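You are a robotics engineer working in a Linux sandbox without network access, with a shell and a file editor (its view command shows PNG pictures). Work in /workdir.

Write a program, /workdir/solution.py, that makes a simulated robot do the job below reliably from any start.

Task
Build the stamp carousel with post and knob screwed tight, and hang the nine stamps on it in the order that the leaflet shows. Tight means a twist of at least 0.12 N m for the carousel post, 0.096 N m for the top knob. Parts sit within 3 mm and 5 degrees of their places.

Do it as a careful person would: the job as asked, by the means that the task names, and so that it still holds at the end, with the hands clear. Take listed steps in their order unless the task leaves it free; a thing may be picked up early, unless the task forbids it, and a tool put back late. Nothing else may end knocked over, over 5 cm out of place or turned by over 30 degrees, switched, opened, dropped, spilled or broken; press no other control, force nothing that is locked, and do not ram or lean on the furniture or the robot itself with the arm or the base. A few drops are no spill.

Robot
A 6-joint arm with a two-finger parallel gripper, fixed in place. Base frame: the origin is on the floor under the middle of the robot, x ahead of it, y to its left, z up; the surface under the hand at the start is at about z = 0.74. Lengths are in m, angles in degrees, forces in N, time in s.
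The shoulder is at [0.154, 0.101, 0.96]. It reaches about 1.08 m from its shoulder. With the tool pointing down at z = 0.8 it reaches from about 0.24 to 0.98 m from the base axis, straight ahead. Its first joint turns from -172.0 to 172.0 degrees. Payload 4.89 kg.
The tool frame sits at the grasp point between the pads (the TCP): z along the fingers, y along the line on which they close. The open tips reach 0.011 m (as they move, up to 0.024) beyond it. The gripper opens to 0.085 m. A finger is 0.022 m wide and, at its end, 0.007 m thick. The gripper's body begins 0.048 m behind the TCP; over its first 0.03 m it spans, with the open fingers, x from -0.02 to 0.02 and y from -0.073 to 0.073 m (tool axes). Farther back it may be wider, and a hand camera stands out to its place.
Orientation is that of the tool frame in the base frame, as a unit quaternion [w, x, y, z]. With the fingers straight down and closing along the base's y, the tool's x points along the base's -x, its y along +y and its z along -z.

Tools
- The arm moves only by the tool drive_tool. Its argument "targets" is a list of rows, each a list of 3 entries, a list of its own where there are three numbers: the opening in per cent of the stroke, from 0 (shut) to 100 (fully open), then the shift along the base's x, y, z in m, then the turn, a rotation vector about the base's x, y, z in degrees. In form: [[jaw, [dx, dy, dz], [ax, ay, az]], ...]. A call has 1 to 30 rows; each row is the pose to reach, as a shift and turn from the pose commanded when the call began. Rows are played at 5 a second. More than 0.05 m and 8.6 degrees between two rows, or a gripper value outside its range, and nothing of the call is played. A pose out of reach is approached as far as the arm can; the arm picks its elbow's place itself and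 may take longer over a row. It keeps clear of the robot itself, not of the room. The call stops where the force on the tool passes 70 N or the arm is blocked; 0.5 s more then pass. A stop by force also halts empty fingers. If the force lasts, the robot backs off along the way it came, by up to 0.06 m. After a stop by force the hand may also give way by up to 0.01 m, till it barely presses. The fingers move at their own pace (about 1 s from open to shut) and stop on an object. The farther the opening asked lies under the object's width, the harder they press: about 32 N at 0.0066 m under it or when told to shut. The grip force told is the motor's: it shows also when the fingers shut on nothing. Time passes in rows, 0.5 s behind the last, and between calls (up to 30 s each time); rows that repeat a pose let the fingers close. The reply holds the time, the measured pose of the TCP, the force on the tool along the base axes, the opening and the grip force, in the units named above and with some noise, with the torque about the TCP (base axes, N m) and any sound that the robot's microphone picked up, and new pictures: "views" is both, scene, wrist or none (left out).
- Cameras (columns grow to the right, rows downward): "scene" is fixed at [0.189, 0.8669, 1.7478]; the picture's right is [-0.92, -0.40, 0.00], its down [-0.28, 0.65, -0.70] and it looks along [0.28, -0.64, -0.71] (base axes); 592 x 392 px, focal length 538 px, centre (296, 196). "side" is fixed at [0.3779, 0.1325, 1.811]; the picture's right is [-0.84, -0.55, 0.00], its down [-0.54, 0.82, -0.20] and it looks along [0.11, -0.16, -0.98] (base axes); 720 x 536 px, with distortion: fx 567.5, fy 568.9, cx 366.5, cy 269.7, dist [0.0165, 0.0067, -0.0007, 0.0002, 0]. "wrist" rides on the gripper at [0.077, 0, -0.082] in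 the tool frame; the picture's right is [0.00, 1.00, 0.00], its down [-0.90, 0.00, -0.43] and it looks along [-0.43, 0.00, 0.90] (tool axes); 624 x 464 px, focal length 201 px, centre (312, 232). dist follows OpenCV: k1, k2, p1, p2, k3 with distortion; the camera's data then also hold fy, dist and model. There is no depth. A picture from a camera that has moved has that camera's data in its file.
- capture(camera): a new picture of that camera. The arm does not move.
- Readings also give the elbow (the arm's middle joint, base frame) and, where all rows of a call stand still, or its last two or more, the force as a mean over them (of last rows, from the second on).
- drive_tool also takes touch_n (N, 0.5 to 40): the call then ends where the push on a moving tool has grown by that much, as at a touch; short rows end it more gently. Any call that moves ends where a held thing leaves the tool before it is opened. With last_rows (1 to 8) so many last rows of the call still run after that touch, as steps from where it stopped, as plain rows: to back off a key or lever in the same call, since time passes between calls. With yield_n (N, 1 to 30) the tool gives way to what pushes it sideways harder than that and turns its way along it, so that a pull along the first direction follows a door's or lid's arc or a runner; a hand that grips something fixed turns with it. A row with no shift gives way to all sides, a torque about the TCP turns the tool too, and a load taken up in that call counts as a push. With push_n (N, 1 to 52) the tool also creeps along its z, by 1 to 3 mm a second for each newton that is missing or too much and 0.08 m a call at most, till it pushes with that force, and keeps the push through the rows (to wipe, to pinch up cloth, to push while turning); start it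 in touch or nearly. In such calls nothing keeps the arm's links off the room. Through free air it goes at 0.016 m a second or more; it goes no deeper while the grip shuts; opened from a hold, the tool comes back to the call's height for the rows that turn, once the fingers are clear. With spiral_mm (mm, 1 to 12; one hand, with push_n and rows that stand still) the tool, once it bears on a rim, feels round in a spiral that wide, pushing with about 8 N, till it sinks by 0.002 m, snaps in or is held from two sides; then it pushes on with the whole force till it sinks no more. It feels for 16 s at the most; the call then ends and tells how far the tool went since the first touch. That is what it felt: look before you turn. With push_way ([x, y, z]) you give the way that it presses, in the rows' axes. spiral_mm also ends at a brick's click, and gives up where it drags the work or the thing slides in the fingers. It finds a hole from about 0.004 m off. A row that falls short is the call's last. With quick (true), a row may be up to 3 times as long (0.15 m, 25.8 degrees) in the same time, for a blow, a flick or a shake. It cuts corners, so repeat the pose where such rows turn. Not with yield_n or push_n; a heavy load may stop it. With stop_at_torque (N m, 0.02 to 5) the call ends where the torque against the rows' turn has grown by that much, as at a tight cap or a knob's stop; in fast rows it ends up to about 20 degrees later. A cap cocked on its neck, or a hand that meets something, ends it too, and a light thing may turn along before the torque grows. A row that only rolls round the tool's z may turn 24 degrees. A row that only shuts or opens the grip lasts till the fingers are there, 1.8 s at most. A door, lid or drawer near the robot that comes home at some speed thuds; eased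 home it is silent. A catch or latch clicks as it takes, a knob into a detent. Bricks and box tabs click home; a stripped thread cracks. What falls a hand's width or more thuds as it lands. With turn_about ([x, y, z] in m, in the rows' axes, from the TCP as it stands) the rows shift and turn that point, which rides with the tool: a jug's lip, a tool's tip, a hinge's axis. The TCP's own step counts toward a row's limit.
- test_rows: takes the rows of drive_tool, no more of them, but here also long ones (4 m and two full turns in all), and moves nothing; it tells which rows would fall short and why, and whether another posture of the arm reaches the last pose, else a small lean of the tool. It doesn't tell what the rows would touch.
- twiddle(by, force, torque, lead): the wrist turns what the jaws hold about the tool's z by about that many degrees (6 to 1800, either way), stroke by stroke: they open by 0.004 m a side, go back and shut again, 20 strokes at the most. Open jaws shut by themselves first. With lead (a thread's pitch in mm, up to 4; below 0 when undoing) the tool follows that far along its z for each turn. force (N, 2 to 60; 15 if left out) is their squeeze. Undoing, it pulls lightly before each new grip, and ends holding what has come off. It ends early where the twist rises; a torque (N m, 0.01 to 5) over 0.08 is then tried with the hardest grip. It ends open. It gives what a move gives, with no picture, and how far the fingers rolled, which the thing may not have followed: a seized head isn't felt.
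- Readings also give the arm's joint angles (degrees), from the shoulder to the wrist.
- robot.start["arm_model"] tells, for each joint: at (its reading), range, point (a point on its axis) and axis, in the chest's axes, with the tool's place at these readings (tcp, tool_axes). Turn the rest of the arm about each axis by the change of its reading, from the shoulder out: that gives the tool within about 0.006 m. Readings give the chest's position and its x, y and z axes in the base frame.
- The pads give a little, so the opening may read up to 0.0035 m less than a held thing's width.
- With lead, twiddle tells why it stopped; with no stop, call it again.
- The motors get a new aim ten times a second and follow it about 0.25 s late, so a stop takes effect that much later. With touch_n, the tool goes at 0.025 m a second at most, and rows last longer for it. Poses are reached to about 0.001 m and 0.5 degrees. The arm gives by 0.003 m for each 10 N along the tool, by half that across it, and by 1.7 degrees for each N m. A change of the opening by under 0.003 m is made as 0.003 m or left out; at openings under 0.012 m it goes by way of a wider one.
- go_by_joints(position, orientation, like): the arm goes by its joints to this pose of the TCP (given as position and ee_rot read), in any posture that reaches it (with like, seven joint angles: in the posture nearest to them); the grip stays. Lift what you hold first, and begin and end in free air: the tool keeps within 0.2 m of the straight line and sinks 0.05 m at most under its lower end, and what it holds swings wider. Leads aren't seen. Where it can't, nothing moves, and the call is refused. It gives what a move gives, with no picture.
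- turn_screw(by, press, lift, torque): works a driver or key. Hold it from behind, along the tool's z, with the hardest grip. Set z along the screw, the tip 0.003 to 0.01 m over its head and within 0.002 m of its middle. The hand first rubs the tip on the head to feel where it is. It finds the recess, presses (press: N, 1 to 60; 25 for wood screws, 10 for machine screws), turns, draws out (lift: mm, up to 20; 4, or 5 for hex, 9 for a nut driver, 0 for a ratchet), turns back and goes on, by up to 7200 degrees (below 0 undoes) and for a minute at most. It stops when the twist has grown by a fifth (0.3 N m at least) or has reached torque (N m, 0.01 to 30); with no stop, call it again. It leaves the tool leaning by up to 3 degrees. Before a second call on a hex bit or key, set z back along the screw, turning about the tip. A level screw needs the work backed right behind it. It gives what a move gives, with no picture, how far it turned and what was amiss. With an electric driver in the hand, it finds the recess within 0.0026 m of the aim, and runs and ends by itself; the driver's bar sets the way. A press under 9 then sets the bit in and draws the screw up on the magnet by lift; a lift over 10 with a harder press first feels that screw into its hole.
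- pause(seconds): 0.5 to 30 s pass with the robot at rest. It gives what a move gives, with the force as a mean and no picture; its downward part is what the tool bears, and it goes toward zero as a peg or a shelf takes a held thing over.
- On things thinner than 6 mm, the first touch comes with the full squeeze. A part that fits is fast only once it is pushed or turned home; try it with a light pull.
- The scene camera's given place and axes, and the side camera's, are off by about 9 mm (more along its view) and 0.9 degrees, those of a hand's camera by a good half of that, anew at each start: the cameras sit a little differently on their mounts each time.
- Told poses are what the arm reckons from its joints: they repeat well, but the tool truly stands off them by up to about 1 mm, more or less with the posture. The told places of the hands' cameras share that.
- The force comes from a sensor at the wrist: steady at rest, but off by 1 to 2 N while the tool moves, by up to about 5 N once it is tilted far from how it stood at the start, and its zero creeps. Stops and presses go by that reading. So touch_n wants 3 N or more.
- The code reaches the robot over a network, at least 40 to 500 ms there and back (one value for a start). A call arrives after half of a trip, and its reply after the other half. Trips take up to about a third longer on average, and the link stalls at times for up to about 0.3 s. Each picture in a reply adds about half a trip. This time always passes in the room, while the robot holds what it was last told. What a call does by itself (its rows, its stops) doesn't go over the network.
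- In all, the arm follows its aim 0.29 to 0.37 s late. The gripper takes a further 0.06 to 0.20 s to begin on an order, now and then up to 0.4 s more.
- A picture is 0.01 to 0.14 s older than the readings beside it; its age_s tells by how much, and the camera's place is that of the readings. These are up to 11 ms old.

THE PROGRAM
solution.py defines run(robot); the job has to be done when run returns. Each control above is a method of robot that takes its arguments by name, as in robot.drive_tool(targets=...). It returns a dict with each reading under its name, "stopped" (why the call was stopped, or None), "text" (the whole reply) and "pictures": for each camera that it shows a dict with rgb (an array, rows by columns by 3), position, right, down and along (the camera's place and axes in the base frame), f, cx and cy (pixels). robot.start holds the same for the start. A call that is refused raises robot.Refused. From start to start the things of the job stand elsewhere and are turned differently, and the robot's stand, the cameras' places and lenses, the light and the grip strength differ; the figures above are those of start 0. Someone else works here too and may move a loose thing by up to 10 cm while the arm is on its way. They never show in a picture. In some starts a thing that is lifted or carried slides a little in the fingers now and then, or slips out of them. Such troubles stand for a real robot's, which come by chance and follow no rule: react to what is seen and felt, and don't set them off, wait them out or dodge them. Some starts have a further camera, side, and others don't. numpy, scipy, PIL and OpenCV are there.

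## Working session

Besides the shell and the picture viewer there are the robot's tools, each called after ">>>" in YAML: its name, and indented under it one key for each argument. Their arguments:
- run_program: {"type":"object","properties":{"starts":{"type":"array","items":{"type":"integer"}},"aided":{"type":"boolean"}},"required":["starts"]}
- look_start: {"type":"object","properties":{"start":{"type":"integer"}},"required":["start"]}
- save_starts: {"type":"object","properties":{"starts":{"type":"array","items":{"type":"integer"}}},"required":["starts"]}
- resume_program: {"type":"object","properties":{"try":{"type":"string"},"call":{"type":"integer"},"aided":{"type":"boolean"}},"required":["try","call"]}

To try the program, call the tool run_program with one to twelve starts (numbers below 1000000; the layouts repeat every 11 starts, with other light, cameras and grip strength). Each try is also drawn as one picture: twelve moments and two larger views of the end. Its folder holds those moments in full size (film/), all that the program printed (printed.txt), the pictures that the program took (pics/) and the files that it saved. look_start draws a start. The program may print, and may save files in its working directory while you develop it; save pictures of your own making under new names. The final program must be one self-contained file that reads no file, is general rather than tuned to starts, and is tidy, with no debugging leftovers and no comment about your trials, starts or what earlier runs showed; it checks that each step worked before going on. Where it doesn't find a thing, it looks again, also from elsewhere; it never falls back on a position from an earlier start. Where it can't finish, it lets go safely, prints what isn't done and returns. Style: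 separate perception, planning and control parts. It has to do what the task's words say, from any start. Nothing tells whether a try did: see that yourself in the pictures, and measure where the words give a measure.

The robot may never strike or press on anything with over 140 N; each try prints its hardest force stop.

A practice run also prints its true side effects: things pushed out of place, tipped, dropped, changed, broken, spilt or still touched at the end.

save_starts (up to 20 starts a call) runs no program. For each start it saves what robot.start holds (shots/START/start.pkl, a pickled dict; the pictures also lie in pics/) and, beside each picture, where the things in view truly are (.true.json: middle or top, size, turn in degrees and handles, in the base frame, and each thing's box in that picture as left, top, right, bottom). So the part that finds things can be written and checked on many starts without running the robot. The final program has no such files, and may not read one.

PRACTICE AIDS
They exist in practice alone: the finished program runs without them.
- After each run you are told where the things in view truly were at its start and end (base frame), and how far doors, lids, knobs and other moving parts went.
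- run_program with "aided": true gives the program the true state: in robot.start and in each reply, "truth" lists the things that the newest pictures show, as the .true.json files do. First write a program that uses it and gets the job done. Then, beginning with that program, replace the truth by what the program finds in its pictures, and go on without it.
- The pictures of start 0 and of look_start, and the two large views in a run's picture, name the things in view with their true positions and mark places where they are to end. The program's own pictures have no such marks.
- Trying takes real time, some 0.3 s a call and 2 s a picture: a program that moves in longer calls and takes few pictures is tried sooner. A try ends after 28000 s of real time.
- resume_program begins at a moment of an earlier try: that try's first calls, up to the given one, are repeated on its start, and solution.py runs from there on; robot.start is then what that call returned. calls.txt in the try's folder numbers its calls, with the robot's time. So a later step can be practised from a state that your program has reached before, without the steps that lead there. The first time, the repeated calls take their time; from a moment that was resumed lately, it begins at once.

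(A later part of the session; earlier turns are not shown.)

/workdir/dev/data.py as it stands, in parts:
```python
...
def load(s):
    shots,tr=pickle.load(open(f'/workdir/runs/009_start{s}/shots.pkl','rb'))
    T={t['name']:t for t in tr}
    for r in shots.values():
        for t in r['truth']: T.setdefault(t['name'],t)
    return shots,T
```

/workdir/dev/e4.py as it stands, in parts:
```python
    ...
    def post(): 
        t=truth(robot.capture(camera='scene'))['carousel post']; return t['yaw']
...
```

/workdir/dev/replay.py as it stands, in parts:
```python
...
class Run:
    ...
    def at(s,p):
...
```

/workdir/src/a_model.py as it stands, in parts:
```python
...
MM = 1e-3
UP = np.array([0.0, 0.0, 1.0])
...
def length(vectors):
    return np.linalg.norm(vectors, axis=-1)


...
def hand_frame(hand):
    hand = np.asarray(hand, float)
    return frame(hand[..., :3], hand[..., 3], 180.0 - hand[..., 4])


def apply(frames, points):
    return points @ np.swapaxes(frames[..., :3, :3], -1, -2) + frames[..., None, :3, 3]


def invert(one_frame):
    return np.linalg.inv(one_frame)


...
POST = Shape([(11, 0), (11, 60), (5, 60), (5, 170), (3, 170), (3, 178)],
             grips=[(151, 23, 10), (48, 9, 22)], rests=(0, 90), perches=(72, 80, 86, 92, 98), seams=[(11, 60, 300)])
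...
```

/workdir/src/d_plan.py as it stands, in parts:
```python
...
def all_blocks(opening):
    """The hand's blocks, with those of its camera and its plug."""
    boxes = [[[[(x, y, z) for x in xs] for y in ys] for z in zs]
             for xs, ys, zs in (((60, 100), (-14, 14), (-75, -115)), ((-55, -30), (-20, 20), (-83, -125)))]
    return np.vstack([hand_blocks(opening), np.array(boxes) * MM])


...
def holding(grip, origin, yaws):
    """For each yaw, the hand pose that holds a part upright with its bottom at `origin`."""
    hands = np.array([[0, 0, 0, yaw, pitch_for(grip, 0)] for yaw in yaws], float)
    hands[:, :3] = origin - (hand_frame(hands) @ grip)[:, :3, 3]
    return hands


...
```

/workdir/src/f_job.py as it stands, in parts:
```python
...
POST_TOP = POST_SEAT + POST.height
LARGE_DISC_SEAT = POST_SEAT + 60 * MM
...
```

```bash
cd /workdir && cat src/c_find.py
```

```text
def probes(shape, poses, eye):
    """For each pose, points that lie on the part's colour and points that lie just beside it."""
    origins, axes = poses[:, None, :3, 3], poses[:, None, :3, 2]
    if isinstance(shape, Disc):
        on = np.vstack([ring(share * shape.radius, 3 * MM, count) for share, count in ((0.5, 6), (0.93, 19))])
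        return apply(poses, on), apply(poses, ring(shape.radius + 6 * MM, 0, 19))
    ray = unit(origins + axes * shape.height / 2 - eye)
    sideways = unit(np.cross(axes, ray) + 1e-6)
    lengthways = np.cross(ray, sideways)
    low, high = np.minimum(shape.painted, shape.height)
    heights = np.linspace(low, high, 19)[1::2, None]
    spine, radii = origins + heights * axes, shape.radius_at(heights)
    if shape is FOOT:
        turns = ring(1.0, 0.0, 16)
        return origins + (shape.radius - 5 * MM) * turns + 10 * MM * UP, origins + (shape.radius + 7 * MM) * turns
    on = [spine + side * radii * sideways for side in (-0.65, 0, 0.65)]
    beside = [spine + side * (shape.radius + 4 * MM) * sideways for side in (-1, 1)]
    facing = np.abs((axes * ray).sum(-1, keepdims=True))
    for height, way in ((0, -1), (shape.height, 1)):
        end = origins + height * axes + way * (facing * shape.radius + 4 * MM) * lengthways
        beside += [end + side * shape.radius * sideways for side in (-0.7, -0.25, 0.25, 0.7)]
        if low <= height <= high:
            on.append(origins + height * axes + way * (0.7 * facing * shape.radius_at(height) - 2 * MM) * lengthways)
    return np.concatenate(on, 1), np.concatenate(beside, 1)


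def colour_at(looks, colour, points_of):
    """How much of that colour the unhidden points show, and how many points are unhidden."""
    hits = seen = 0.0
    for view, cover in looks:
        points = points_of(view)
        pixels = view.project(points)
        weights = (sample(cover, pixels) < points[..., 2] - 5 * MM) * np.minimum(0.3 / length(points - view.eye), 1) ** 2
        hits = hits + (weights * sample(view.share(colour), pixels)).mean(-1)
        seen = seen + weights.mean(-1)
    return hits / (seen + 0.02), seen


def streak(looks, shape, poses):
    """Near 1 where the pictures show a streak of the part's width, whatever its colour."""
    heights = np.linspace(0, shape.height, 33)[1::2, None]
    spine = poses[:, None, :3, 3] + heights * poses[:, None, :3, 2]
    hits = seen = 0.0
    for view, cover in looks:
        aside = (shape.radius_at(heights) + 3.5 * MM) * unit(np.cross(poses[:, None, :3, 2], spine - view.eye))
        pixels = view.project(np.stack([spine - aside, spine, spine + aside]))
        left, middle, right = sample(view.image, pixels)
        contrast = np.minimum(length(middle - left), length(middle - right)) - 0.5 * length(left - right)
        weights = (sample(cover, pixels) < spine[..., 2]).all(0)
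        hits = hits + (weights * np.clip(contrast / 20, 0, 1)).mean(-1)
        seen = seen + weights.mean(-1)
    return hits / (seen + 0.15)


def grey_streak(looks, shape, poses):
    """Near 1 where the pictures show steel over the part's width and length, and none on either side."""
    heights = np.linspace(0, shape.height, 45)[1::2, None]
    spine, radii = poses[:, None, :3, 3] + heights * poses[:, None, :3, 2], shape.radius_at(heights)
    hits = seen = 0.0
    for view, cover in looks:
        aside = unit(np.cross(poses[:, None, :3, 2], spine - view.eye))
        offsets = np.array([-radii - 3 * MM, radii + 3 * MM, -0.6 * radii, 0 * radii, 0.6 * radii])
        pixels = view.project(spine + offsets[:, None] * aside)
        shares = sample(view.share("steel"), pixels)
        weights = (sample(cover, pixels[:2]) < TABLE_HEIGHT + 0.04).all(0) * np.minimum(0.3 / length(spine - view.eye), 1) ** 2
        hits = hits + (weights * np.maximum(shares[2:].mean(0) - shares[:2].max(0), 0)).mean(-1)
        seen = seen + weights.mean(-1)
    return 1.5 * hits / (seen + 0.15)


def colour_of(part, lean):
    return "mirror" if part.colour == "steel" and lean < 30 else part.colour


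def likeness(looks, part, poses):
    """Near 1 where the pictures show the part's colour within its outline and not beside it."""
    if part.shape is POST:
        return (grey_streak if is_lying(poses[0]) else streak)(looks, POST, poses)
    points = {view: probes(part.shape, poses, view.eye) for view, _ in looks}
    on, seen = colour_at(looks, part.colour, lambda view: points[view][0])
    beside, _ = colour_at(looks, part.colour, lambda view: points[view][1])
    return (on - beside) * np.minimum(seen / 0.2, 1)


def looks_at(views, place, others):
    """The views that have a place well within the picture, with what covers it in each."""
    return [(view, view.cover(others)) for view in views
            if np.all(np.abs(view.project(place) - view.centre) < view.centre - 4)]


def best_spin(looks, disc, pose):
    """The disc's pose, spun so that its keyholes lie on edges."""
    spins = np.arange(0, disc.slot_pitch, 1.5)
    poses, scores = pose @ frame(np.zeros(3), spins), np.zeros(len(spins))
    in_holes = length(disc.edges[0][:, :2]) < disc.radius - 2 * MM
    for view, cover in looks:
        for i, spun in enumerate(poses):
            points, outward = (v[in_holes] for v in disc.outline(apply(invert(spun), view.eye[None])[0]))
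            pixels, normals = edge_pixels(view, spun, points, outward)
            steps = np.minimum(view.steps(pixels, normals, 1.0)[1].max(1), 40)
            scores[i] += (steps - 10) @ (sample(cover, pixels) < spun[2, 3] + 7 * MM)
    return poses[np.argmax(scores)]


def settle(looks, shape, pose, free):
    """Fits a part to the pictures' edges, freely or at its height and lean. Returns its pose and the edges' support."""
    pivot = pose[:3, 3] + pose[:3, 2] * shape.height / 2
    axes = frame(pivot, bearing(pose[:3, 2]))

    def posed(x):
        return axes @ rigid(x[:3], x[3:]) @ invert(axes) @ pose

    lift, roll, tip = (8 * MM, 8, 8) if free else (1.5 * MM, 0, 2) if is_lying(pose) else (0, 0, 0)
    fitted, support = fit_edges(lambda x: [(*look, shape, posed(x)) for look in looks],
                                np.zeros(6), [10 * MM, 10 * MM, lift, roll, tip, 15], (4, 3, 2, 1.5))
    return posed(fitted), support


def climb(looks, part, pose, free):
    """Fits a lying part by its colour alone, freely or at its height. Returns its pose and likeness."""
    steps = np.array(list(itertools.product((0, -1, 1), repeat=5))) * [1, 1, free, 1, free]
    to_middle = frame(part.shape.height / 2 * UP)
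    for size in (4, 4, 2, 2, 2, 1, 1, 1, 0.5):
        middles = (pose @ to_middle)[:3, 3] + size * MM * steps[:, :3]
        yaws, leans = ([bearing(pose[:3, 2]), lean_of(pose)] + 0.75 * size * steps[:, 3:]).T
        poses = frame(middles, yaws, leans) @ invert(to_middle)
        scores = likeness(looks, part, poses)
        pose = poses[np.argmax(scores)]
    return pose, scores.max()


def slid_to_edges(looks, shape, pose):
    """The pose, shifted along the part's axis until its ends and steps lie on edges."""
    poses = pose @ frame(np.outer(np.arange(-14, 15), MM * UP))
    ways = [unit(np.subtract(*view.project(apply(pose, shape.ends)))) for view, _ in looks]
    return poses[np.argmax(sum(edge_match(*look, shape, poses, way) for look, way in zip(looks, ways)))]


def rate(looks, part, pose, free=False):
    """Fits a part from that pose on. Returns the fitted pose and a rating up to 2."""
    near = sorted(looks, key=lambda look: length(look[0].eye - pose[:3, 3]))[:5]
    if part.shape is POST and is_lying(pose):
        pose, score = climb(looks, part, pose, free)
        return slid_to_edges(near, POST, pose), 2 * score - 0.1 * free
    if free:
        pose, _ = settle(near, part.shape, pose, free)
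    if isinstance(part.shape, Disc):
        pose = best_spin(near, part.shape, pose)
    pose, support = settle(near, part.shape, pose, free)
    rating = likeness(looks, part, pose[None])[0] + support
    return pose, rating - 0.001 * lean_of(pose) - 0.1 * free


def best_rated(fits):
    return max(fits, key=lambda fit: fit[1], default=(None, 0.0))


def key_height(shape):
    """The height on a shape's axis where its colour shows best."""
    return shape.grips[-1, 0] if shape in (STAMP, POST) else shape.height / 2


def likely_keys(looks, shape, colour, others, keys, count):
    """Of the points, those that by their colour are likeliest to be the shape's key point."""
    core = ring(0.7 * shape.radius if shape.radius > 30 * MM else 3 * MM, 0, 5)
    keys = keys[colour_at(looks, colour, lambda view: keys[:, None] + core[:2])[0] > 0.15]
    core, halo = keys[:, None] + core, keys[:, None] + ring(shape.radius + 9 * MM, 0, 7)
    inner, seen = colour_at(looks, colour, lambda view: core)
    promise = (inner - 0.7 * colour_at(looks, colour, lambda view: halo)[0]) * np.minimum(seen / 0.2, 1)
    for other in others:
        promise[other.shape.distance(apply(invert(other.pose), keys)) < 3 * MM] = 0
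    order = np.argsort(-promise)[:count]
    return keys[order[promise[order] > 0.1]]


def poses_through(keys, shape, lean, height):
    """The poses at that lean, in all directions, that have that height of their axis at one of the keys."""
    step = 360 if lean % 180 == 0 else 30 if lean <= 30 else 4 if shape is POST else 10
    return (frame(keys[:, None], np.arange(0, 360, step), lean) @ frame(-height * UP)).reshape(-1, 4, 4)


def likeliest(looks, part, poses):
    """Of the poses, those that match the part's colour best and differ from each other, best first."""
    apart = 15 * MM if part.shape is POST else 6 * MM
    if len(poses):
        for index in front_runners(apply(poses, part.shape.ends), likeness(looks, part, poses), apart, 40):
            yield poses[index]


def search(looks, part, others, places):
    """Looks for a part at rest on any of the places. Returns its pose and a rating up to 2."""
    shape, starts = part.shape, []
    for lean in shape.rests:
        lift = shape.rest_height(lean) + key_height(shape) * np.cos(np.radians(lean))
        keys = likely_keys(looks, shape, colour_of(part, lean), others, places + lift * UP, 300 if lean % 180 else 3000)
        ambiguous = (shape, lean) == (POST, 0) or (shape is KNOB and lean % 180)
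        starts += itertools.islice(likeliest(looks, part, poses_through(keys, shape, lean, key_height(shape))), 14 if ambiguous else 3)
    return best_rated(rate(looks, part, start) for start in starts)


def perched_poses(looks, part, others, places):
    """For each lean, the likeliest poses of a part that lies on other things anywhere over the places."""
    shape, keys = part.shape, places[:, None] + np.outer(np.arange(8, 81, 5) * MM, UP)
    keys = likely_keys(looks, shape, part.colour, others, keys.reshape(-1, 3), 200)
    heights = [key_height(shape)] + [shape.painted[0] + 3 * MM] * (shape is STAMP)
    for lean in shape.perches:
        poses = np.concatenate([poses_through(keys, shape, lean, height) for height in heights])
        yield likeliest(looks, part, poses[poses[:, 2, 3] - shape.rest_height(lean) > places[:, 2].min() - 4 * MM])


def front_runners(ends, scores, apart, count):
    """The indices of the few best poses whose ends lie apart from each other's."""
    scores = np.where(scores > scores.max() - 0.25, scores, -np.inf)
    for _ in range(count):
        best = np.argmax(scores)
        if scores[best] > 0.1:
            yield best
        scores[length(ends - ends[best]).max(1) < apart] = -np.inf


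def fit_grip(view, part, expected):
    """How the part lies in the tool frame, by the picture. Returns that and the edges' support."""
    shape, look = part.shape, (view, view.cover())
    pads = np.array([0, 0, 14 * MM])
    lever = length(apply(expected, shape.skin) - pads).max()

    def gripped(x):
        return frame(pads + x[..., :3], 0, x[..., 3]) @ frame(-pads) @ expected @ frame(np.zeros(3), x[..., 4])

    def merit(slides):
        poses = view.tool @ gripped(slides)
        colour = 0.0 if shape is POST else likeness([look], part, poses)
        return edge_match(*look, shape, poses) + 0.5 * colour - length(slides * [15, 0, 15, 0.01, 0.005])

    def refined(start, reaches):
        return fit_edges(lambda x: [(*look, shape, view.tool @ gripped(x))], start, [2 * MM, 0.5 * MM, 2 * MM, 2, 3], reaches)

    aside = refined(np.zeros(5), (4, 3, 2))[0][1]
    shifts = np.array(list(itertools.product(np.arange(-8, 9), [aside / MM], np.arange(-6, 11), [0], [0]))) * MM
    slides = shifts + np.outer(np.arange(-24, 24, min(np.degrees(1.3 * MM / lever), 2.0)), [0, 0, 0, 1, 0])[:, None]
    ends = apply(gripped(slides), shape.ends).reshape(-1, 2, 3)
    leaders = list(front_runners(ends, np.ravel([merit(group) for group in slides]), 2 * MM, 5))
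    fits = [refined(start, (2, 1.5, 1.5)) for start in [np.zeros(5), *slides.reshape(-1, 5)[leaders]]]
    fitted, support = max(fits, key=lambda fit: merit(fit[0][None])[0])
    return gripped(fitted), support


def calibrate(sight, views, parts, height, free):
    """Fits the camera's seat on its mount, the board's height and the parts' places together.

    free: how far the seat may change, as three shifts and three turns about the tool's axes.
    Returns the board's height.
    """
    mount, to_camera = sight.mount, views[0].told[:3, :3].T @ views[0].tool[:3, :3]
    looks = [looks_at(views, part.middle, [p for p in parts if p is not part]) for part in parts]
    poses = [part.pose for part in parts]

    def arrange(x):
        sight.mount = mount @ rigid(to_camera @ x[:3], to_camera @ x[3:6])
        for part, pose, (dx, dy, spin) in zip(parts, poses, x[7:].reshape(-1, 3)):
            part.pose = frame([dx, dy, x[6]]) @ pose @ frame(np.zeros(3), spin)
        return [(*look, part.shape, part.pose) for part, seen in zip(parts, looks) for look in seen]

    spread = [*free, free[2]] + [8 * MM, 8 * MM, 2] * len(parts)
    fitted, support = fit_edges(arrange, np.zeros(len(spread)), spread, (12, 9, 6, 4, 2.5, 1.5, 1.5))
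    arrange(fitted)
    return height + fitted[6], support


def corners_of(edges):
    """Where each of the board's edges meets the next."""
    normals = np.array([edge.pose[:2, 0] for edge in edges])
    offsets = np.array([edge.pose[:2, 0] @ edge.pose[:2, 3] for edge in edges])
    return np.array([np.linalg.solve(normals[[k - 1, k]], offsets[[k - 1, k]]) for k in range(4)])


def grid(low, high, step):
    xs, ys = (np.arange(low[i], high[i], step) for i in range(2))
    return np.stack(np.meshgrid(xs, ys, [0.0], indexing="ij"), -1)[:, :, 0]


def largest_patch(mask):
    patches, count = ndimage.label(mask)
    return patches == 1 + np.argmax(np.bincount(patches.ravel(), minlength=2)[1:]) if count else mask


def find_board(view):
    """The green board's colour and the corners of what the view shows of it, or None."""
    points = grid((0.1, -1.0), (1.3, 1.0), 4 * MM) + (TABLE_HEIGHT + BOARD_THICKNESS) * UP
    pixels = view.project(points)
    colours = sample(view.image, pixels)
    red, green, blue = np.moveaxis(colours, -1, 0)
    mask = (green > 1.22 * red) & (green > 1.04 * blue) & (green > 30) & (sample(view.cover(), pixels) == 0)
    mask = largest_patch(ndimage.binary_opening(mask, iterations=2))
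    if mask.sum() < 600:
        return None
    corners = cv2.boxPoints(cv2.minAreaRect(points[mask][:, :2].astype(np.float32)))
    return np.median(colours[mask], 0), corners.astype(float)


class Bench:
    """The board, the bare table round it, and how high the things beyond may stand."""

    CELL = 5 * MM

    def __init__(self, corners, height):
        self.height = height
        self.centre = np.append(corners.mean(0), height)
        sides = sorted(np.diff(corners[:3], axis=0), key=length)
        self.half = length(np.array(sides)) / 2
        self.board = frame(self.centre * [1, 1, 0], wrap(bearing(sides[0]), 180))
        self.cells = grid(self.centre - (0.45, 0.85, 0), self.centre + (0.6, 0.85, 0), self.CELL)
        self.bare = self.inset(self.cells) > -0.10
        self.relief = self.surface(self.cells)
        self.front = bearing(self.board[:3, 0]) + 180

    def edges(self):
        turns = [(90 * k, self.half[k % 2], self.half[1 - k % 2]) for k in range(4)]
        return [Part("board", Edge(along), "board", self.board @ frame(out * heading(turn) + self.height * UP, turn))
                for turn, out, along in turns]

    def inset(self, points):
        """How far within the board's edge the points lie."""
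        return (self.half - np.abs(apply(invert(self.board), points)[..., :2])).min(-1)

    def surface(self, points):
        return self.height - BOARD_THICKNESS * (self.inset(points) < 0)

    def _look_up(self, values, points):
        return sample(values, ((points - self.cells[0, 0]) / self.CELL)[..., 1::-1])

    def clearance(self, points):
        """Height of the points over the table and what stands beyond its bare part."""
        return points[..., 2] - self._look_up(self.relief, points)

    def places(self, step, near=None, within=np.inf):
        """Points of the board and the bare table where a part could rest."""
        points = grid(self.cells[0, 0], self.cells[-1, -1], step).reshape(-1, 3)
        points = points[self._look_up(self.bare, points)]
        if near is not None:
            points = points[length((points - near)[:, :2]) < within]
        return points + np.outer(self.surface(points), UP)

    def survey(self, views):
        """Marks the bare table. The leaflet leans back on it, other things count as walls, its edge as a slope."""
        points = self.cells + self.surface(self.cells)[..., None] * UP
        ground, paper = np.zeros((2,) + points.shape[:2], bool)
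        for view in views:
            pixels = view.project(points)
            shown = (sample(view.cover(), pixels) == 0) & (length(points - view.eye) < 0.6)
            lit = sample(view.image[..., 1], pixels) > 0.8 * view.sight.palette.board_colour[1]
            ground |= shown & lit & (sample(view.share("wood"), pixels) > 0.7)
            paper |= shown & (sample(view.share("white"), pixels) > 0.7)
        ground = ndimage.binary_opening(ground | (self.inset(points) > -0.01), iterations=2)
        self.bare = ndimage.binary_fill_holes(ndimage.binary_closing(largest_patch(ground), np.ones((15, 15))))
        ahead, across = np.moveaxis(apply(invert(self.board), self.cells)[..., :2], -1, 0)
        beside_board = np.abs(across) < self.half[1]
        off_table = np.max([way * axis - np.percentile(way * axis[self.bare], 99.5)
                            for axis in (ahead, across) for way in (-1, 1)], 0)
        things = ndimage.binary_opening(~self.bare & (off_table < -0.01), iterations=2)
        heights = np.where(things, 0.11 + 0.5 * self.CELL * ndimage.distance_transform_edt(~self.bare), 0)
        rise = np.clip(np.maximum(ndimage.maximum_filter(heights, 9), off_table - 0.04), 0, 0.2) * (ahead > -self.half[0])
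        depth = leaflet_depth(paper & ~self.bare & beside_board & (ahead > self.half[0]), ahead, across)
        rise = np.where(np.isnan(depth), rise, np.clip(1.8 * (depth + 0.01), 0, 0.28))
        self.relief = self.surface(self.cells) + rise


def leaflet_depth(paper, ahead, across):
    """How far each cell lies behind the leaflet's lower edge; NaN away from the leaflet."""
    paper = largest_patch(ndimage.binary_closing(paper, iterations=2))
    columns = np.flatnonzero(paper.sum(0) > 6)
    if len(columns) < 20:
        return np.full(paper.shape, np.nan)
    front = paper[:, columns].argmax(0), columns
    starts = ahead[front] - np.linspace(-0.4, 0.4, 81)[:, None] * across[front]
    inliers = np.abs(starts - np.percentile(starts, 25, axis=1, keepdims=True)) < 6 * MM
    on_edge = inliers[np.argmax(inliers.sum(1))]
    sideways = across[front][on_edge]
    depth = ahead - np.polyval(np.polyfit(sideways, ahead[front][on_edge], 1), across)
    return np.where((across > sideways.min() - 0.04) & (across < sideways.max() + 0.04) & (depth > -0.03), depth, np.nan)


class Scene:
    """Where all parts are believed to be. A pose of None marks a part that has to be found."""

    FOUND, SURE = 1.05, 1.55

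    def __init__(self, bench, parts):
        self.bench, self.parts = bench, parts
        self.upset = False

    def others(self, part):
        return [other for other in self.parts if other.pose is not None and other is not part]

    def lost(self):
        return [part for part in self.parts if part.pose is None]

    def carousel(self):
        return [part for part in self.parts if not part.loose and part.shape is not PEG]

    def is_borne(self, shape, pose, others):
        """Whether the table or other parts hold a shape up at that pose, on both sides of its middle."""
        skin = apply(pose, shape.skin) - 3 * MM * UP
        gaps = [skin[:, 2] - self.bench.surface(skin)] + [other.shape.distance(apply(invert(other.pose), skin)) for other in others]
        touches = (skin[np.min(gaps, 0) < 4 * MM] - skin.mean(0)) @ heading(bearing(pose[:3, 2]))
        return touches.min(initial=1) < 10 * MM and touches.max(initial=-1) > -10 * MM

    def lifted(self, shape, pose):
        """The pose, raised as far as it reaches into the table."""
        skin = apply(pose, shape.skin)
        return frame(max(np.max(self.bench.surface(skin) - skin[:, 2]) - 0.5 * MM, 0) * UP) @ pose if is_lying(pose) else pose

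    def _stray_poses(self, looks, part, others, near, within):
        """Where a part may have come to lie after a mishap: on other parts, on the discs or down the post."""
        foot, *mounted = self.carousel()
        places = [self.bench.places(5 * MM, near, within)]
        for disc in (other for other in mounted if isinstance(other.shape, Disc)):
            plate = self.bench.places(5 * MM, disc.middle, disc.shape.radius + 0.01)
            places.append(plate * [1, 1, 0] + (disc.pose[2, 3] + Disc.PLATE) * UP)
        poses = []
        for leaning in perched_poses(looks, part, others, np.vstack(places)):
            poses += sorted(leaning, key=lambda pose: not self.is_borne(part.shape, pose, others))[:2]
        if part.shape is not STAMP:
            heights = np.arange(FOOT.height - 8 * MM, FOOT.height + POST.height * bool(mounted), 2 * MM)
            poses += itertools.islice(likeliest(looks, part, foot.pose @ frame(np.outer(heights, UP))), 3)
        return poses

    def _search(self, part, views, others, near, within):
        """The best pose and its rating. After a mishap, parts may also lie on one another."""
        def fit_freely(start):
            pose, rating = rate(looks, part, start, free=True)
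            return pose, rating - 0.35 * (not self.is_borne(part.shape, pose, others))

        looks = [(view, view.cover(others)) for view in views]
        best = search(looks, part, others, self.bench.places(4 * MM if near is None else 3 * MM, near, within))
        if self.upset and len(views) > 1 and part.loose:
            if best[0] is not None:
                best = best_rated([best, fit_freely(best[0])])
            if best[1] < self.SURE:
                best = best_rated([best, *map(fit_freely, self._stray_poses(looks, part, others, near, within))])
        return best

    def find(self, part, views, near=None, within=np.inf):
        """The part's pose by these views, away from its believed place, or None."""
        pose, rating = self._search(part, views, self.others(None), near, within)
        return self.lifted(part.shape, pose) if rating > self.FOUND else None

    def follow(self, part, views, within=0.17):
        """Finds a part anew round its believed place. Returns whether it is still there."""
        believed, others = part.pose, self.others(part)
        kept, kept_rating = rate([(view, view.cover(others)) for view in views], part, believed)
        found = self._search(part, views, others, part.middle, within)
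        part.pose, rating = best_rated([(kept, kept_rating + 0.05), found])
        if rating < self.FOUND:
            part.pose = None
            return False
        part.pose = self.lifted(part.shape, part.pose)
        ends = apply(part.pose, part.shape.ends), apply(believed, part.shape.ends)
        ways = (1, -1) if part.shape is SPACER else (1,)
        return min(length(ends[0][::way] - ends[1]).max() for way in ways) < 5 * MM

    def shows(self, views, part):
        """Whether the part is at its believed place; None if the views do not tell."""
        near = [view for view in views if length(view.eye - part.middle) < 0.42]
        looks = looks_at(near, part.middle, self.others(part))
        if not looks:
            return None
        _, seen = colour_at(looks, part.colour, lambda view: probes(part.shape, part.pose[None], view.eye)[0])
        if seen[0] < 0.5:
            return None
        if likeness(looks, part, part.pose[None])[0] > (0.1 if part.shape is POST else 0.3):
            return True
        pose, support = settle(looks, part.shape, part.pose, False)
        return bool(support > 0.65 and length(pose[:3, 3] - part.pose[:3, 3]) < 3 * MM)

    def review(self, views, near=None, skip=None):
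        """Follows up loose parts that have been moved, or that have turned up near a place."""
        loose = [part for part in self.parts if part.loose and part is not skip]
        there = {part: part.pose is not None and self.shows(views, part) for part in loose}
        for part in loose:
            if there[part] is False:
                part.pose = None
        for part in loose:
            if part.pose is None:
                part.pose = self.find(part, views)
            elif there[part] is None and near is not None and length(part.middle - near) < 0.22:
                pose = self.find(part, views, near, 0.09)
                part.pose = part.pose if pose is None else pose

    def measure(self, views, part, starts=((0, 0, 0),)):
        """How far a mounted part is seen from its believed place, and a rating up to 2.

        The fit begins from each of `starts`, and the first is preferred.
        """
        looks = looks_at(views, part.middle, self.others(part))
        play, fits = 1.5 * MM if part.shape is STAMP else 0.3 * MM, []
        for start in starts if looks else ():
            shift, support = fit_edges(lambda x: [(*look, part.shape, frame(x) @ part.pose) for look in looks],
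                                       start, [play, play, 2 * MM], (3, 2, 1.5, 1.5))
            colour = likeness(looks, part, (frame(shift) @ part.pose)[None])[0]
            fits.append((shift, support + colour - 0.1 * bool(fits)))
        return best_rated(fits) if fits else (np.zeros(3), 0.0)

    def follow_carousel(self, views, least=0.0):
        """Follows the foot, and all that is on it, where it has slid by over `least`. Returns whether it has."""
        carousel = self.carousel()
        foot, strangers = carousel[0], [part for part in self.others(None) if part not in carousel]
        wide = [part for part in carousel if part.shape.radius > 30 * MM]

        def fit(start):
            moved = {part: replace(part, pose=frame(start) @ part.pose) for part in carousel}
            looks = [(view, view.cover(strangers + [moved[other] for other in carousel if other is not part]), part)
                     for view in views for part in wide]
            return fit_edges(lambda x: [(view, cover, part.shape, frame(x) @ part.pose) for view, cover, part in looks],
                             start, [3 * MM, 3 * MM, 0], (6, 4, 3, 2, 1.5))

        shift, support = fit(np.zeros(3))
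        if support < 0.5:
            anchor = wide[1] if len(wide) > 1 else foot
            places = self.bench.places(4 * MM, foot.middle, 0.15) * [1, 1, 0] + anchor.pose[2, 3] * UP
            pose, _ = search([(view, view.cover(strangers)) for view in views], anchor, strangers, places)
            if pose is not None:
                shift, support = fit((pose - anchor.pose)[:3, 3] * [1, 1, 0])
        slid = support >= 0.5 and length(shift) > least
        for part in carousel if slid else ():
            part.pose = frame(shift) @ part.pose
        return slid

    def follow_turn(self, views, disc, stamps):
        """Follows a mounted disc's turning, by its keyholes and the stamps that hang in them."""
        centre, group = disc.pose[:3, 3].copy(), [disc, *stamps]
        looks = [looks_at(views, part.middle, self.others(part)) for part in group]
        if not looks[0]:
            return
        spins = np.arange(-90, 90.1, 1.0)
        scores = sum((likeness(seen, stamp, about(centre, spins) @ stamp.pose)
                      for stamp, seen in zip(stamps, looks[1:]) if seen), -0.001 * np.abs(spins))
        starts = [0.0]
        if scores.max() > 0.5:
            starts.insert(0, spins[np.argmax(scores)])
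        else:
            spun = best_spin(looks[0], disc.shape, disc.pose)
            starts.append(wrap(bearing(spun[:3, 0]) - bearing(disc.pose[:3, 0]), disc.shape.slot_pitch))

        def arrange(x):
            motion = frame(x[1:]) @ about(centre, x[0])
            return [(*look, part.shape, motion @ part.pose) for part, seen in zip(group, looks) for look in seen]

        spread = [3, 0.3 * MM, 0.3 * MM, MM]
        (spin, *_), support = best_rated(fit_edges(arrange, [start, 0, 0, 0], spread, (4, 3, 2, 1.5)) for start in starts)
        if support > 0.3:
            for part in group:
                part.pose = about(centre, spin) @ part.pose
```

```bash
cd /workdir && cat runs/024_start44/log.txt | cut -c1-260; cat dev/load.py dev/ed.py
```

```text
 586.4 c0 p0 RECOVER NoneType: None []
 614.8 c10 p4  carousel 4 True [0.5966, 0.0023, 0.7602] lean 0.0 ERR [-0.4, 0.3, -0.8] tilt 0 yaw -91.0
 614.8 c10 p4 LOOK_ROUND ['large disc']
 628.7 c15 p6  find large disc 6 1.44 [0.5569, 0.033, 0.8174] lean 49.9 spin 11.2 ERR [-0.1, -1.0, -1.6] tilt 52 yaw -103.0
 628.7 c15 p6 == large disc
 642.7 c18 p7  follow large disc 7 True 1.42 [0.557, 0.0331, 0.8175] lean 49.8 spin 11.4 ERR [0.0, -0.9, -1.5] tilt 52 yaw -103.0
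 657.4 c23 p7  took large disc [0.547, 0.04, 0.835, 144.06, -24.916]  off [-0.8, 0.1, 0.1] 0.0288 [0.3, 1.0, 0.9]
 657.4 c23 p7  set_down large disc 0
 665.7 c26 p8  grip large disc 0.80 d [-0.8, 0.0, -0.2] th 1.5 w 0.0288 [0.646, 0.2022, 0.8409] lean 1.4 spin 4.7 ERR [-1.0, 0.2, -0.1] tilt 2 yaw -85.0
 674.6 c29 p8    drive_tool large disc [0.6515, 0.199, 0.7756] [-0.2, 0.0, -2.7] 0.0288 stopped in row 9: the force on the tool changed by as much a  [] 
 680.1 c32 p9  follow large disc 1 True 1.70 [0.6466, 0.2018, 0.7552] lean 0.0 spin 4.2 ERR [-1.4, 0.8, -0.8] tilt 0 yaw -86.0
 685.4 c34 p10  follow large disc 1 True 1.92 [0.6473, 0.2017, 0.7552] lean 0.0 spin 4.2 ERR [-0.7, 0.7, -0.8] tilt 0 yaw -86.0
 697.6 c39 p10  took large disc [0.641, 0.205, 0.775, 150.0, -32.0]  off [-0.9, 0.1, 0.1] 0.0288 [-0.1, -0.6, 0.4]
 697.6 c39 p10 RECOVER <run_path>.Trouble: something is in the way ['mount_large_disc', 'slip_on', 'best_of']
 697.6 c39 p10  set_down large disc 0
 701.5 c41 p11  grip large disc 1.00 d [0.1, -0.0, -0.2] th 0.3 w 0.0288 [0.6468, 0.2017, 0.8406] lean 0.2 spin 4.6 ERR [-1.2, 0.7, -0.4] tilt 0 yaw -85.0
 710.3 c44 p11    drive_tool large disc [0.6406, 0.2061, 0.7754] [0.2, -1.3, -2.0] 0.0288 stopped in row 9: the force on the tool changed by as much a  [] 
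 716.0 c47 p12  follow large disc 1 True 1.92 [0.6474, 0.2023, 0.7552] lean 0.0 spin 4.0 ERR [-0.6, 0.3, -0.8] tilt 0 yaw -86.0
 739.6 c55 p16  carousel 4 True [0.5966, 0.0022, 0.7602] lean 0.0 ERR [-0.4, 0.2, -0.8] tilt 0 yaw -91.0
 745.6 c57 p17  follow large disc 5 True 1.88 [0.6473, 0.2025, 0.7552] lean 0.0 spin 4.0 ERR [-0.7, 0.5, -0.8] tilt 0 yaw -86.0
 745.6 c57 p17 LOOK_ROUND []
 758.0 c61 p19 == large disc
 762.8 c63 p20  follow large disc 8 True 1.90 [0.6471, 0.2023, 0.7552] lean 0.0 spin 4.0 ERR [-0.9, 0.3, -0.8] tilt 0 yaw -86.0
 770.9 c65 p20  took large disc [0.654, 0.202, 0.775, 0.0, -32.0]  off [-0.1, 0.2, 0.3] 0.0285 [0.3, -0.6, 0.6]
 770.9 c65 p20 RECOVER <run_path>.Trouble: something is in the way ['mount_large_disc', 'slip_on', 'best_of']
 770.9 c65 p20  set_down large disc 0
 774.8 c67 p21  grip large disc 1.00 d [0.7, 0.2, 0.2] th -0.0 w 0.0285 [0.6465, 0.2031, 0.8405] lean 0.3 spin 4.1 ERR [-1.5, 0.1, -0.5] tilt 1 yaw -86.0
 783.6 c70 p21    drive_tool large disc [0.655, 0.202, 0.776] [0.1, 0.1, -2.4] 0.0285 stopped in row 9: the force on the tool changed by as much a  [] 
 789.0 c73 p22  follow large disc 1 True 1.96 [0.6475, 0.2018, 0.7552] lean 0.0 spin 4.2 ERR [-1.5, -0.2, -0.8] tilt 0 yaw -86.0
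 816.3 c82 p26  carousel 4 True [0.5966, 0.0022, 0.7602] lean 0.0 ERR [-0.4, 0.2, -0.8] tilt 0 yaw -91.0
 822.3 c84 p27  follow large disc 5 True 1.89 [0.648, 0.202, 0.7552] lean 0.0 spin 4.2 ERR [-1.0, 0.0, -0.8] tilt 0 yaw -86.0
 822.3 c84 p27 LOOK_ROUND []
 834.8 c88 p29 == large disc
 839.6 c90 p30  follow large disc 8 True 1.90 [0.6478, 0.2019, 0.7552] lean 0.0 spin 4.1 ERR [-1.2, -0.1, -0.8] tilt 0 yaw -86.0
 851.0 c94 p30  took large disc [0.655, 0.202, 0.775, 0.0, -32.0]  off [0.6, -0.5, 0.1] 0.0285 [0.6, 0.8, 0.5]
 851.0 c94 p30 RECOVER <run_path>.Trouble: something is in the way ['mount_large_disc', 'slip_on', 'best_of']
 851.0 c94 p30  set_down large disc 0
 855.5 c96 p31  grip large disc 1.00 d [0.3, -0.3, 0.2] th 0.4 w 0.0285 [0.6461, 0.2022, 0.8399] lean 0.3 spin 4.6 ERR [-0.9, -0.8, -0.1] tilt 1 yaw -85.0
 864.7 c99 p31    drive_tool large disc [0.6545, 0.2023, 0.7753] [0.1, -0.2, -2.8] 0.0285 stopped in row 9: the force on the tool changed by as much a  [] 
 870.3 c102 p32  follow large disc 1 True 1.96 [0.6466, 0.2023, 0.7552] lean 0.0 spin 4.8 ERR [-1.4, 0.3, -0.8] tilt 0 yaw -85.0
 897.8 c111 p36  carousel 4 True [0.5965, 0.0021, 0.7602] lean 0.0 ERR [-0.5, 0.1, -0.8] tilt 0 yaw -91.0
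 903.8 c113 p37  follow large disc 5 True 1.88 [0.6472, 0.2028, 0.7552] lean 0.0 spin 4.8 ERR [-0.8, 0.8, -0.8] tilt 0 yaw -85.0
 903.8 c113 p37 LOOK_ROUND []
 916.0 c117 p39 == large disc
 920.8 c119 p40  follow large disc 8 True 1.89 [0.647, 0.2026, 0.7552] lean 0.0 spin 4.8 ERR [-1.0, 0.6, -0.8] tilt 0 yaw -85.0
 935.2 c125 p40  took large disc [0.654, 0.203, 0.775, 0.0, -32.0]  off [0.4, 0.0, 0.3] 0.0285 [-0.3, -0.2, 0.0]
 935.2 c125 p40 RECOVER <run_path>.Trouble: something is in the way ['mount_large_disc', 'slip_on', 'best_of']
 935.2 c125 p40  set_down large disc 0
 939.2 c127 p41  grip large disc 1.00 d [0.2, 0.1, -0.1] th -0.0 w 0.0285 [0.6461, 0.2021, 0.8409] lean 0.3 spin 5.3 ERR [-0.9, 0.1, -0.1] tilt 1 yaw -85.0
 948.1 c130 p41    drive_tool large disc [0.6536, 0.2021, 0.7759] [0.2, -0.2, -2.6] 0.0285 stopped in row 9: the force on the tool changed by as much a  [] 
 953.6 c133 p42  follow large disc 1 True 1.95 [0.6465, 0.2019, 0.7552] lean 0.0 spin 4.9 ERR [-1.5, -0.1, -0.8] tilt 0 yaw -85.0
 980.8 c142 p46  carousel 4 True [0.5966, 0.0022, 0.7602] lean 0.0 ERR [-0.4, 0.2, -0.8] tilt 0 yaw -91.0
 986.9 c144 p47  follow large disc 5 True 1.87 [0.6472, 0.2021, 0.7552] lean 0.0 spin 4.9 ERR [-0.8, 0.1, -0.8] tilt 0 yaw -85.0
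 986.9 c144 p47 LOOK_ROUND []
 999.2 c148 p49 == large disc
1004.2 c150 p50  follow large disc 8 True 1.89 [0.647, 0.2019, 0.7552] lean 0.0 spin 4.9 ERR [-1.0, -0.1, -0.8] tilt 0 yaw -85.0
1024.2 c158 p50 RECOVER <run_path>.Trouble: the fingers did not close on it ['mount_large_disc', 'fetch', 'take']
1051.3 c167 p54  carousel 4 True [0.5966, 0.0022, 0.7602] lean 0.0 ERR [-0.4, 0.2, -0.8] tilt 0 yaw -91.0
1057.5 c169 p55  follow large disc 5 False 1.87 [0.6232, 0.2561, 0.7552] lean 0.0 spin 4.8 ERR [-0.8, 0.1, -0.8] tilt 0 yaw -85.0
1057.5 c169 p55 LOOK_ROUND []
1070.8 c173 p57 == large disc
1075.8 c175 p58  follow large disc 8 True 1.90 [0.6232, 0.2559, 0.7552] lean 0.0 spin 4.8 ERR [-0.8, -0.1, -0.8] tilt 0 yaw -85.0
1090.7 c181 p58  took large disc [0.63, 0.256, 0.775, 0.0, -32.0]  off [0.1, -0.0, 0.2] 0.0285 [0.6, -0.6, -0.4]
1090.7 c181 p58 RECOVER <run_path>.Trouble: something is in the way ['mount_large_disc', 'slip_on', 'best_of']
1090.7 c181 p58  set_down large disc 0
1095.2 c183 p59  grip large disc 0.93 d [0.2, 0.3, -0.1] th 0.1 w 0.0285 [0.6464, 0.2477, 0.8402] lean 0.4 spin 4.8 ERR [-0.6, -0.3, 0.2] tilt 0 yaw -85.0
1104.3 c186 p59    drive_tool large disc [0.6541, 0.2471, 0.7757] [0.2, -0.1, -2.2] 0.0285 stopped in row 8: the force on the tool changed by as much a  [] 
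1109.7 c189 p60  follow large disc 1 True 1.95 [0.6469, 0.2472, 0.7552] lean 0.0 spin 4.4 ERR [-1.1, 0.2, -0.8] tilt 0 yaw -86.0
1137.3 c198 p64  carousel 4 True [0.5966, 0.0023, 0.7602] lean 0.0 ERR [-0.4, 0.3, -0.8] tilt 0 yaw -91.0
1143.3 c200 p65  follow large disc 5 True 1.90 [0.6474, 0.2477, 0.7552] lean 0.0 spin 4.4 ERR [-0.6, 0.7, -0.8] tilt 0 yaw -86.0
1143.3 c200 p65 LOOK_ROUND []
1181.6 c213 p71  carousel 4 True [0.5965, 0.0023, 0.7602] lean 0.0 ERR [-0.5, 0.3, -0.8] tilt 0 yaw -91.0
1188.8 c215 p71 END
import sys,pickle,time,glob; sys.path.insert(0,'/workdir/dev')
from PIL import Image
for f in sorted(glob.glob('/workdir/src/[a-z]_*.py')): exec(compile(open(f).read(),f,'exec'))
def draw(v,ps,sc=4,crop=None):
    im=cv2.resize(v.image.clip(0,255).astype('u1'),None,fx=sc,fy=sc,interpolation=cv2.INTER_CUBIC)
    for p in ps:
        pts,px,n=visible_outline(v,p.shape,p.pose,v.cover([q for q in ps if q is not p]))
        for q in px: cv2.circle(im,tuple(np.round((q+0.5)*sc-0.5).astype(int).tolist()),1 if sc>2 else 0,(255,0,255),-1)
    if crop: im=im[crop[1]*sc:crop[3]*sc,crop[0]*sc:crop[2]*sc]
    return im
def sheet(ims,cols,out='/workdir/viz/a.png'):
    h=max(i.shape[0] for i in ims); w=max(i.shape[1] for i in ims)
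    ims=[np.pad(i,((0,h-i.shape[0]),(0,w-i.shape[1]),(0,0))) for i in ims]
    while len(ims)%cols: ims.append(np.zeros_like(ims[0]))
    Image.fromarray(np.vstack([np.hstack(ims[k:k+cols]) for k in range(0,len(ims),cols)])).save(out)
TN={'foot':'carousel foot','post':'carousel post','large disc':'large slotted disc','small disc':'small slotted disc','spacer':'spacer tube','knob':'top knob'}
def tname(n): return TN.get(n,n.split()[0]+' wooden stamp')
def sub(path, old, new, n=1):
    path='/workdir/'+path
    s=open(path).read(); assert s.count(old)==n, (path, old, s.count(old)); open(path,'w').write(s.replace(old,new))
a,b,c,d,e,f=('src/a_model.py','src/b_view.py','src/c_find.py','src/d_plan.py','src/e_control.py','src/f_job.py'); dbg='dev/debug.py'
```

```bash
cd /workdir && cat > dev/q1.py <<'EOF'
exec(open('/workdir/dev/replay.py').read())
r=Run('024_start44'); j=r.at(11); load=j.arm.load
print(load.grip.round(3), j.post.pose[:3,3]-j.axis)
for h in (POST_TOP+0.018,POST_TOP,0.16,0.12,0.10,LARGE_DISC_SEAT):
    hand=holding(load.grip,j.axis+h*UP,[0.])
    fr=hand_frame(hand)
    rod = apply(invert(fr) @ j.post.pose, np.outer(np.linspace(0.06, POST.height - 4 * MM, 12), UP))[:, :, None]
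    corners = all_blocks(load.width).reshape(-1, 8, 3)
    d=length(rod - np.clip(rod, corners.min(1), corners.max(1)))[0].min(0)
    print(round(h,3),(d*1e3).round(1),(rod[0,-1,0]*1e3).round())
print((corners.min(1)*1e3).round(),(corners.max(1)*1e3).round())
EOF
python3 dev/q1.py
```

```text
[[-0.703  0.475  0.53  -0.01 ]
 [ 0.56   0.828  0.     0.   ]
 [-0.439  0.297 -0.848  0.03 ]
 [ 0.     0.     0.     1.   ]] [0.    0.    0.022]
0.218 [ 30.1  62.4  63.4  98.3 120.3  30.1  62.4  63.4  98.3 120.3  96.3 147.6
 131.6] [-21.   0.  48.]
0.2 [ 16.6  47.6  48.3  83.  105.   16.6  47.6  48.3  83.  105.   81.  129.6
 117.5] [-12.   0.  33.]
0.16 [13.5 17.9 15.9 49.1 71.1 13.5 17.9 15.9 49.1 71.1 47.1 89.7 91.1] [10.  0. -1.]
0.12 [13.5 13.8  8.1 18.6 38.7 13.5 13.8  8.1 18.6 38.7 13.2 49.7 77.5] [ 31.   0. -35.]
0.1 [13.5 13.7  8.1 17.3 29.4 13.5 13.7  8.1 17.3 29.4  5.  29.8 77. ] [ 41.   0. -52.]
0.082 [13.5 13.5  8.1 17.1 28.8 13.5 13.5  8.1 17.1 28.8  3.9 12.1 77. ] [ 51.   0. -67.]
[[ -11.  -28.  -13.]
 [ -19.  -38.  -15.]
 [ -20.  -50.  -50.]
 [ -20.  -65.  -72.]
 [ -20.  -65. -100.]
 [ -11.   14.  -13.]
 [ -19.   14.  -15.]
 [ -20.    8.  -50.]
 [ -20.    0.  -72.]
 [ -20.    0. -100.]
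 [ -36.  -30.  -85.]
 [  60.  -14. -115.]
 [ -55.  -20. -125.]] [[ 11. -14.  23.]
 [ 19. -14. -13.]
 [ 20.  -8. -15.]
 [ 20.   0. -50.]
 [ 20.   0. -72.]
 [ 11.  28.  23.]
 [ 19.  38. -13.]
 [ 20.  50. -15.]
 [ 20.  65. -50.]
 [ 20.  65. -72.]
 [ 36.  30. -48.]
 [100.  14. -75.]
 [-30.  20. -83.]]
```

```bash
cd /workdir && grep -h " find .* 1 [0-9]\.[0-9][0-9] " runs/01[5-9]*/log.txt runs/02*/log.txt | awk '{$1="";$2="";$3="";print}' | sed 's/\[0\.[0-9]*, -\?0\.[0-9]*, 0\.[0-9]*\]//' | cut -c1-110 | sort -k5 | awk 'NR<=70'; cat src/b_view.py | sed -n 1,140p
```

```text
   find knob 1 1.92  lean 0.0 ERR [-0.9, -0.5, 0.4] tilt 0 yaw 90.0
   find spacer 1 1.09  lean 0.0 ERR [115.4, -62.5, -0.7] tilt 0 yaw -80.0
   find spacer 1 1.75  lean 0.0 ERR [90.7, -23.8, 23.4] tilt 90 yaw 139.0
   find spacer 1 1.31  lean 0.0 ERR [96.7, -90.0, 24.4] tilt 90 yaw 132.0
   find knob 1 1.07  lean 65.9 ERR [-128.6, 197.9, -4.8] tilt 0 yaw 90.0
   find blue stamp 1 0.00 None true  0
   find yellow stamp 1 0.00 None true  2
   find green stamp 1 0.70 None true  92
   find white stamp 1 1.11  lean 0.0 ERR [100.1, -195.1, -0.1] tilt 0 yaw 61.0
   find blue stamp 1 1.18  lean 92.2 ERR [24.1, -13.8, 0.5] tilt 92 yaw 63.0
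   find white stamp 1 1.43  lean 180.0 ERR [1.3, 6.0, -0.1] tilt 0 yaw 61.0
   find white stamp 1 1.67  lean 91.5 ERR [0.3, 0.7, -0.4] tilt 91 yaw 3.0
   find white stamp 1 1.68  lean 91.7 ERR [-0.3, -0.3, -0.1] tilt 91 yaw 3.0


# ======================================================================================
# Perception
# ======================================================================================

OUT_OF_SIGHT = 9.0
CLEAR_EDGE = 12.0
BOARD_COLOUR = (62, 96, 82)
# Name: tints in the light that gives BOARD_COLOUR, darkest and brightest shade, gloss.
COLOURS = {
    "board": ([BOARD_COLOUR], 0.5, 1.4, 0),
    "wood": ([(154, 133, 106), (135, 103, 66)], 0.45, 1.4, 0),
    "black": ([(50, 52, 55), (14, 24, 20)], 0.05, 1.6, 0),
    "white": ([(173, 172, 174), (160, 172, 190)], 0.55, 2.4, 0),
    "red": ([(150, 38, 36)], 0.35, 1.4, 40),
    "orange": ([(171, 90, 24)], 0.45, 1.4, 30),
    "yellow": ([(176, 148, 26)], 0.45, 1.4, 30),
    "green": ([(40, 107, 54)], 0.4, 1.4, 24),
    "teal": ([(26, 113, 116)], 0.4, 1.4, 30),
    "blue": ([(38, 76, 148)], 0.35, 1.4, 40),
    "purple": ([(91, 54, 130)], 0.35, 1.4, 36),
    "pink": ([(165, 98, 128)], 0.45, 1.4, 24),
}


class Palette:
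    """Names each pixel's colour, with the work board as the reference for light and cast."""

    STEP = 4

    def __init__(self, board_colour):
        self.board_colour = board_colour
        gain = board_colour / BOARD_COLOUR
        swatches, labels = [], []
        for label, (name, (tints, darkest, brightest, gloss)) in enumerate(COLOURS.items()):
            for tint, shade, shine in itertools.product(
                    tints, np.geomspace(darkest, brightest, 40), np.linspace(0, gloss, 1 + gloss // 10)):
                swatch = np.minimum((np.array(tint) * shade + shine) * gain, 255)
                if name == "white" or swatch.min() < 222:
                    swatches.append(swatch)
                    labels.append(label)
        levels = np.sqrt(np.arange(self.STEP / 2, 256, self.STEP))
        cube = np.stack(np.meshgrid(levels, levels, levels, indexing="ij"), -1)
        _, nearest = cKDTree(np.sqrt(swatches)).query(cube, distance_upper_bound=1.5)
        self.table = np.array(labels + [len(COLOURS)], np.uint8)[nearest]

    def labels(self, image):
        cells = np.clip(image, 0, 255).astype(int) // self.STEP
        return self.table[cells[..., 0], cells[..., 1], cells[..., 2]]


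@dataclass
class Sight:
    """What has been learnt about the camera: how it sits on its mount, and its colours."""
    mount: np.ndarray
    palette: Palette = None


class View:
    """A wrist picture with the frame of the camera that took it."""

    def __init__(self, reply, sight):
        picture = reply["pictures"]["wrist"]
        self.sight = sight
        self.focal = np.array([picture["f"], picture.get("fy") or picture["f"]])
        self.centre = np.array([picture["cx"], picture["cy"]]) - 0.5
        rgb = np.ascontiguousarray(picture["rgb"])
        if picture.get("dist") is not None:
            lens = np.array([[self.focal[0], 0, self.centre[0]], [0, self.focal[1], self.centre[1]], [0, 0, 1]])
            rgb = cv2.undistort(rgb, lens, np.array(picture["dist"], float))
        self.image = cv2.GaussianBlur(rgb.astype(np.float32), (0, 0), 0.7)
        self.told = np.eye(4)
        axes = np.stack([picture["right"], picture["down"], picture["along"]], 1)
        self.told[:3, :3] = Rotation.from_matrix(axes).as_matrix()
        self.told[:3, 3] = picture["position"]
        self.tool = tool_frame(reply)
        self.opening = float(np.clip(reply["width"], 0, STROKE))
        self._shares = {}

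    @property
    def camera(self):
        return self.told @ self.sight.mount

    @property
    def eye(self):
        return self.camera[:3, 3]

    def slopes(self):
        """For each pixel, the products of the colour's changes along columns and rows."""
        rows, columns = np.gradient(self.image, axis=(0, 1))
        return np.stack([(a * b).sum(2) for a, b in ((columns, columns), (columns, rows), (rows, rows))], -1)

    def pixels(self, points):
        """Pixels of points given in the camera's frame."""
        return self.centre + self.focal * points[..., :2] / np.maximum(points[..., 2:], 0.01)

    def project(self, points):
        camera = self.camera
        return self.pixels((points - camera[:3, 3]) @ camera[:3, :3])

    def share(self, colour):
        """For each pixel, how surely it has that colour.

        Steel shows grey where it lies. Where it stands it mirrors the table, and is merely unlike its surroundings.
        """
        if colour not in self._shares:
            if colour == "mirror":
                grey, window = self.image.mean(2), np.ones((21, 21), np.uint8)
                dip, bump = (cv2.morphologyEx(grey, kind, window) for kind in (cv2.MORPH_BLACKHAT, cv2.MORPH_TOPHAT))
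                share = np.clip(np.maximum(dip, bump) / grey.clip(20) * 6 - 0.4, 0, 1)
            elif colour == "steel":
                labels = self.sight.palette.labels(self.image)
                share = (labels == list(COLOURS).index("white")) + 0.55 * (labels == list(COLOURS).index("black"))
            else:
                share = self.sight.palette.labels(self.image) == list(COLOURS).index(colour)
            self._shares[colour] = cv2.GaussianBlur(share.astype(np.float32), (0, 0), 1.0)
        return self._shares[colour]

    def blank(self):
        return np.zeros(self.image.shape[:2], np.float32)

    def paint(self, canvas, points, value):
        hull = cv2.convexHull(np.round(self.project(points.reshape(-1, 3)) * 16).astype(np.int32))
        cv2.fillConvexPoly(canvas, hull, float(value), shift=4)

    def silhouette(self, shape, pose):
        canvas = self.blank()
        for i in shape.sections:
            self.paint(canvas, apply(pose, shape.rings[i:i + 2]), 1)
        return canvas

    def cover(self, parts=()):
        """For each pixel, the height below which the hand or one of the parts hides things."""
        canvas = self.blank()
        pieces = [apply(part.pose, part.shape.rings[i:i + 2]) for part in parts for i in part.shape.sections]
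        camera = self.camera
        for piece in sorted(pieces, key=lambda points: points[..., 2].max()):
            if ((piece - camera[:3, 3]) @ camera[:3, 2]).min() > 0.01:
```

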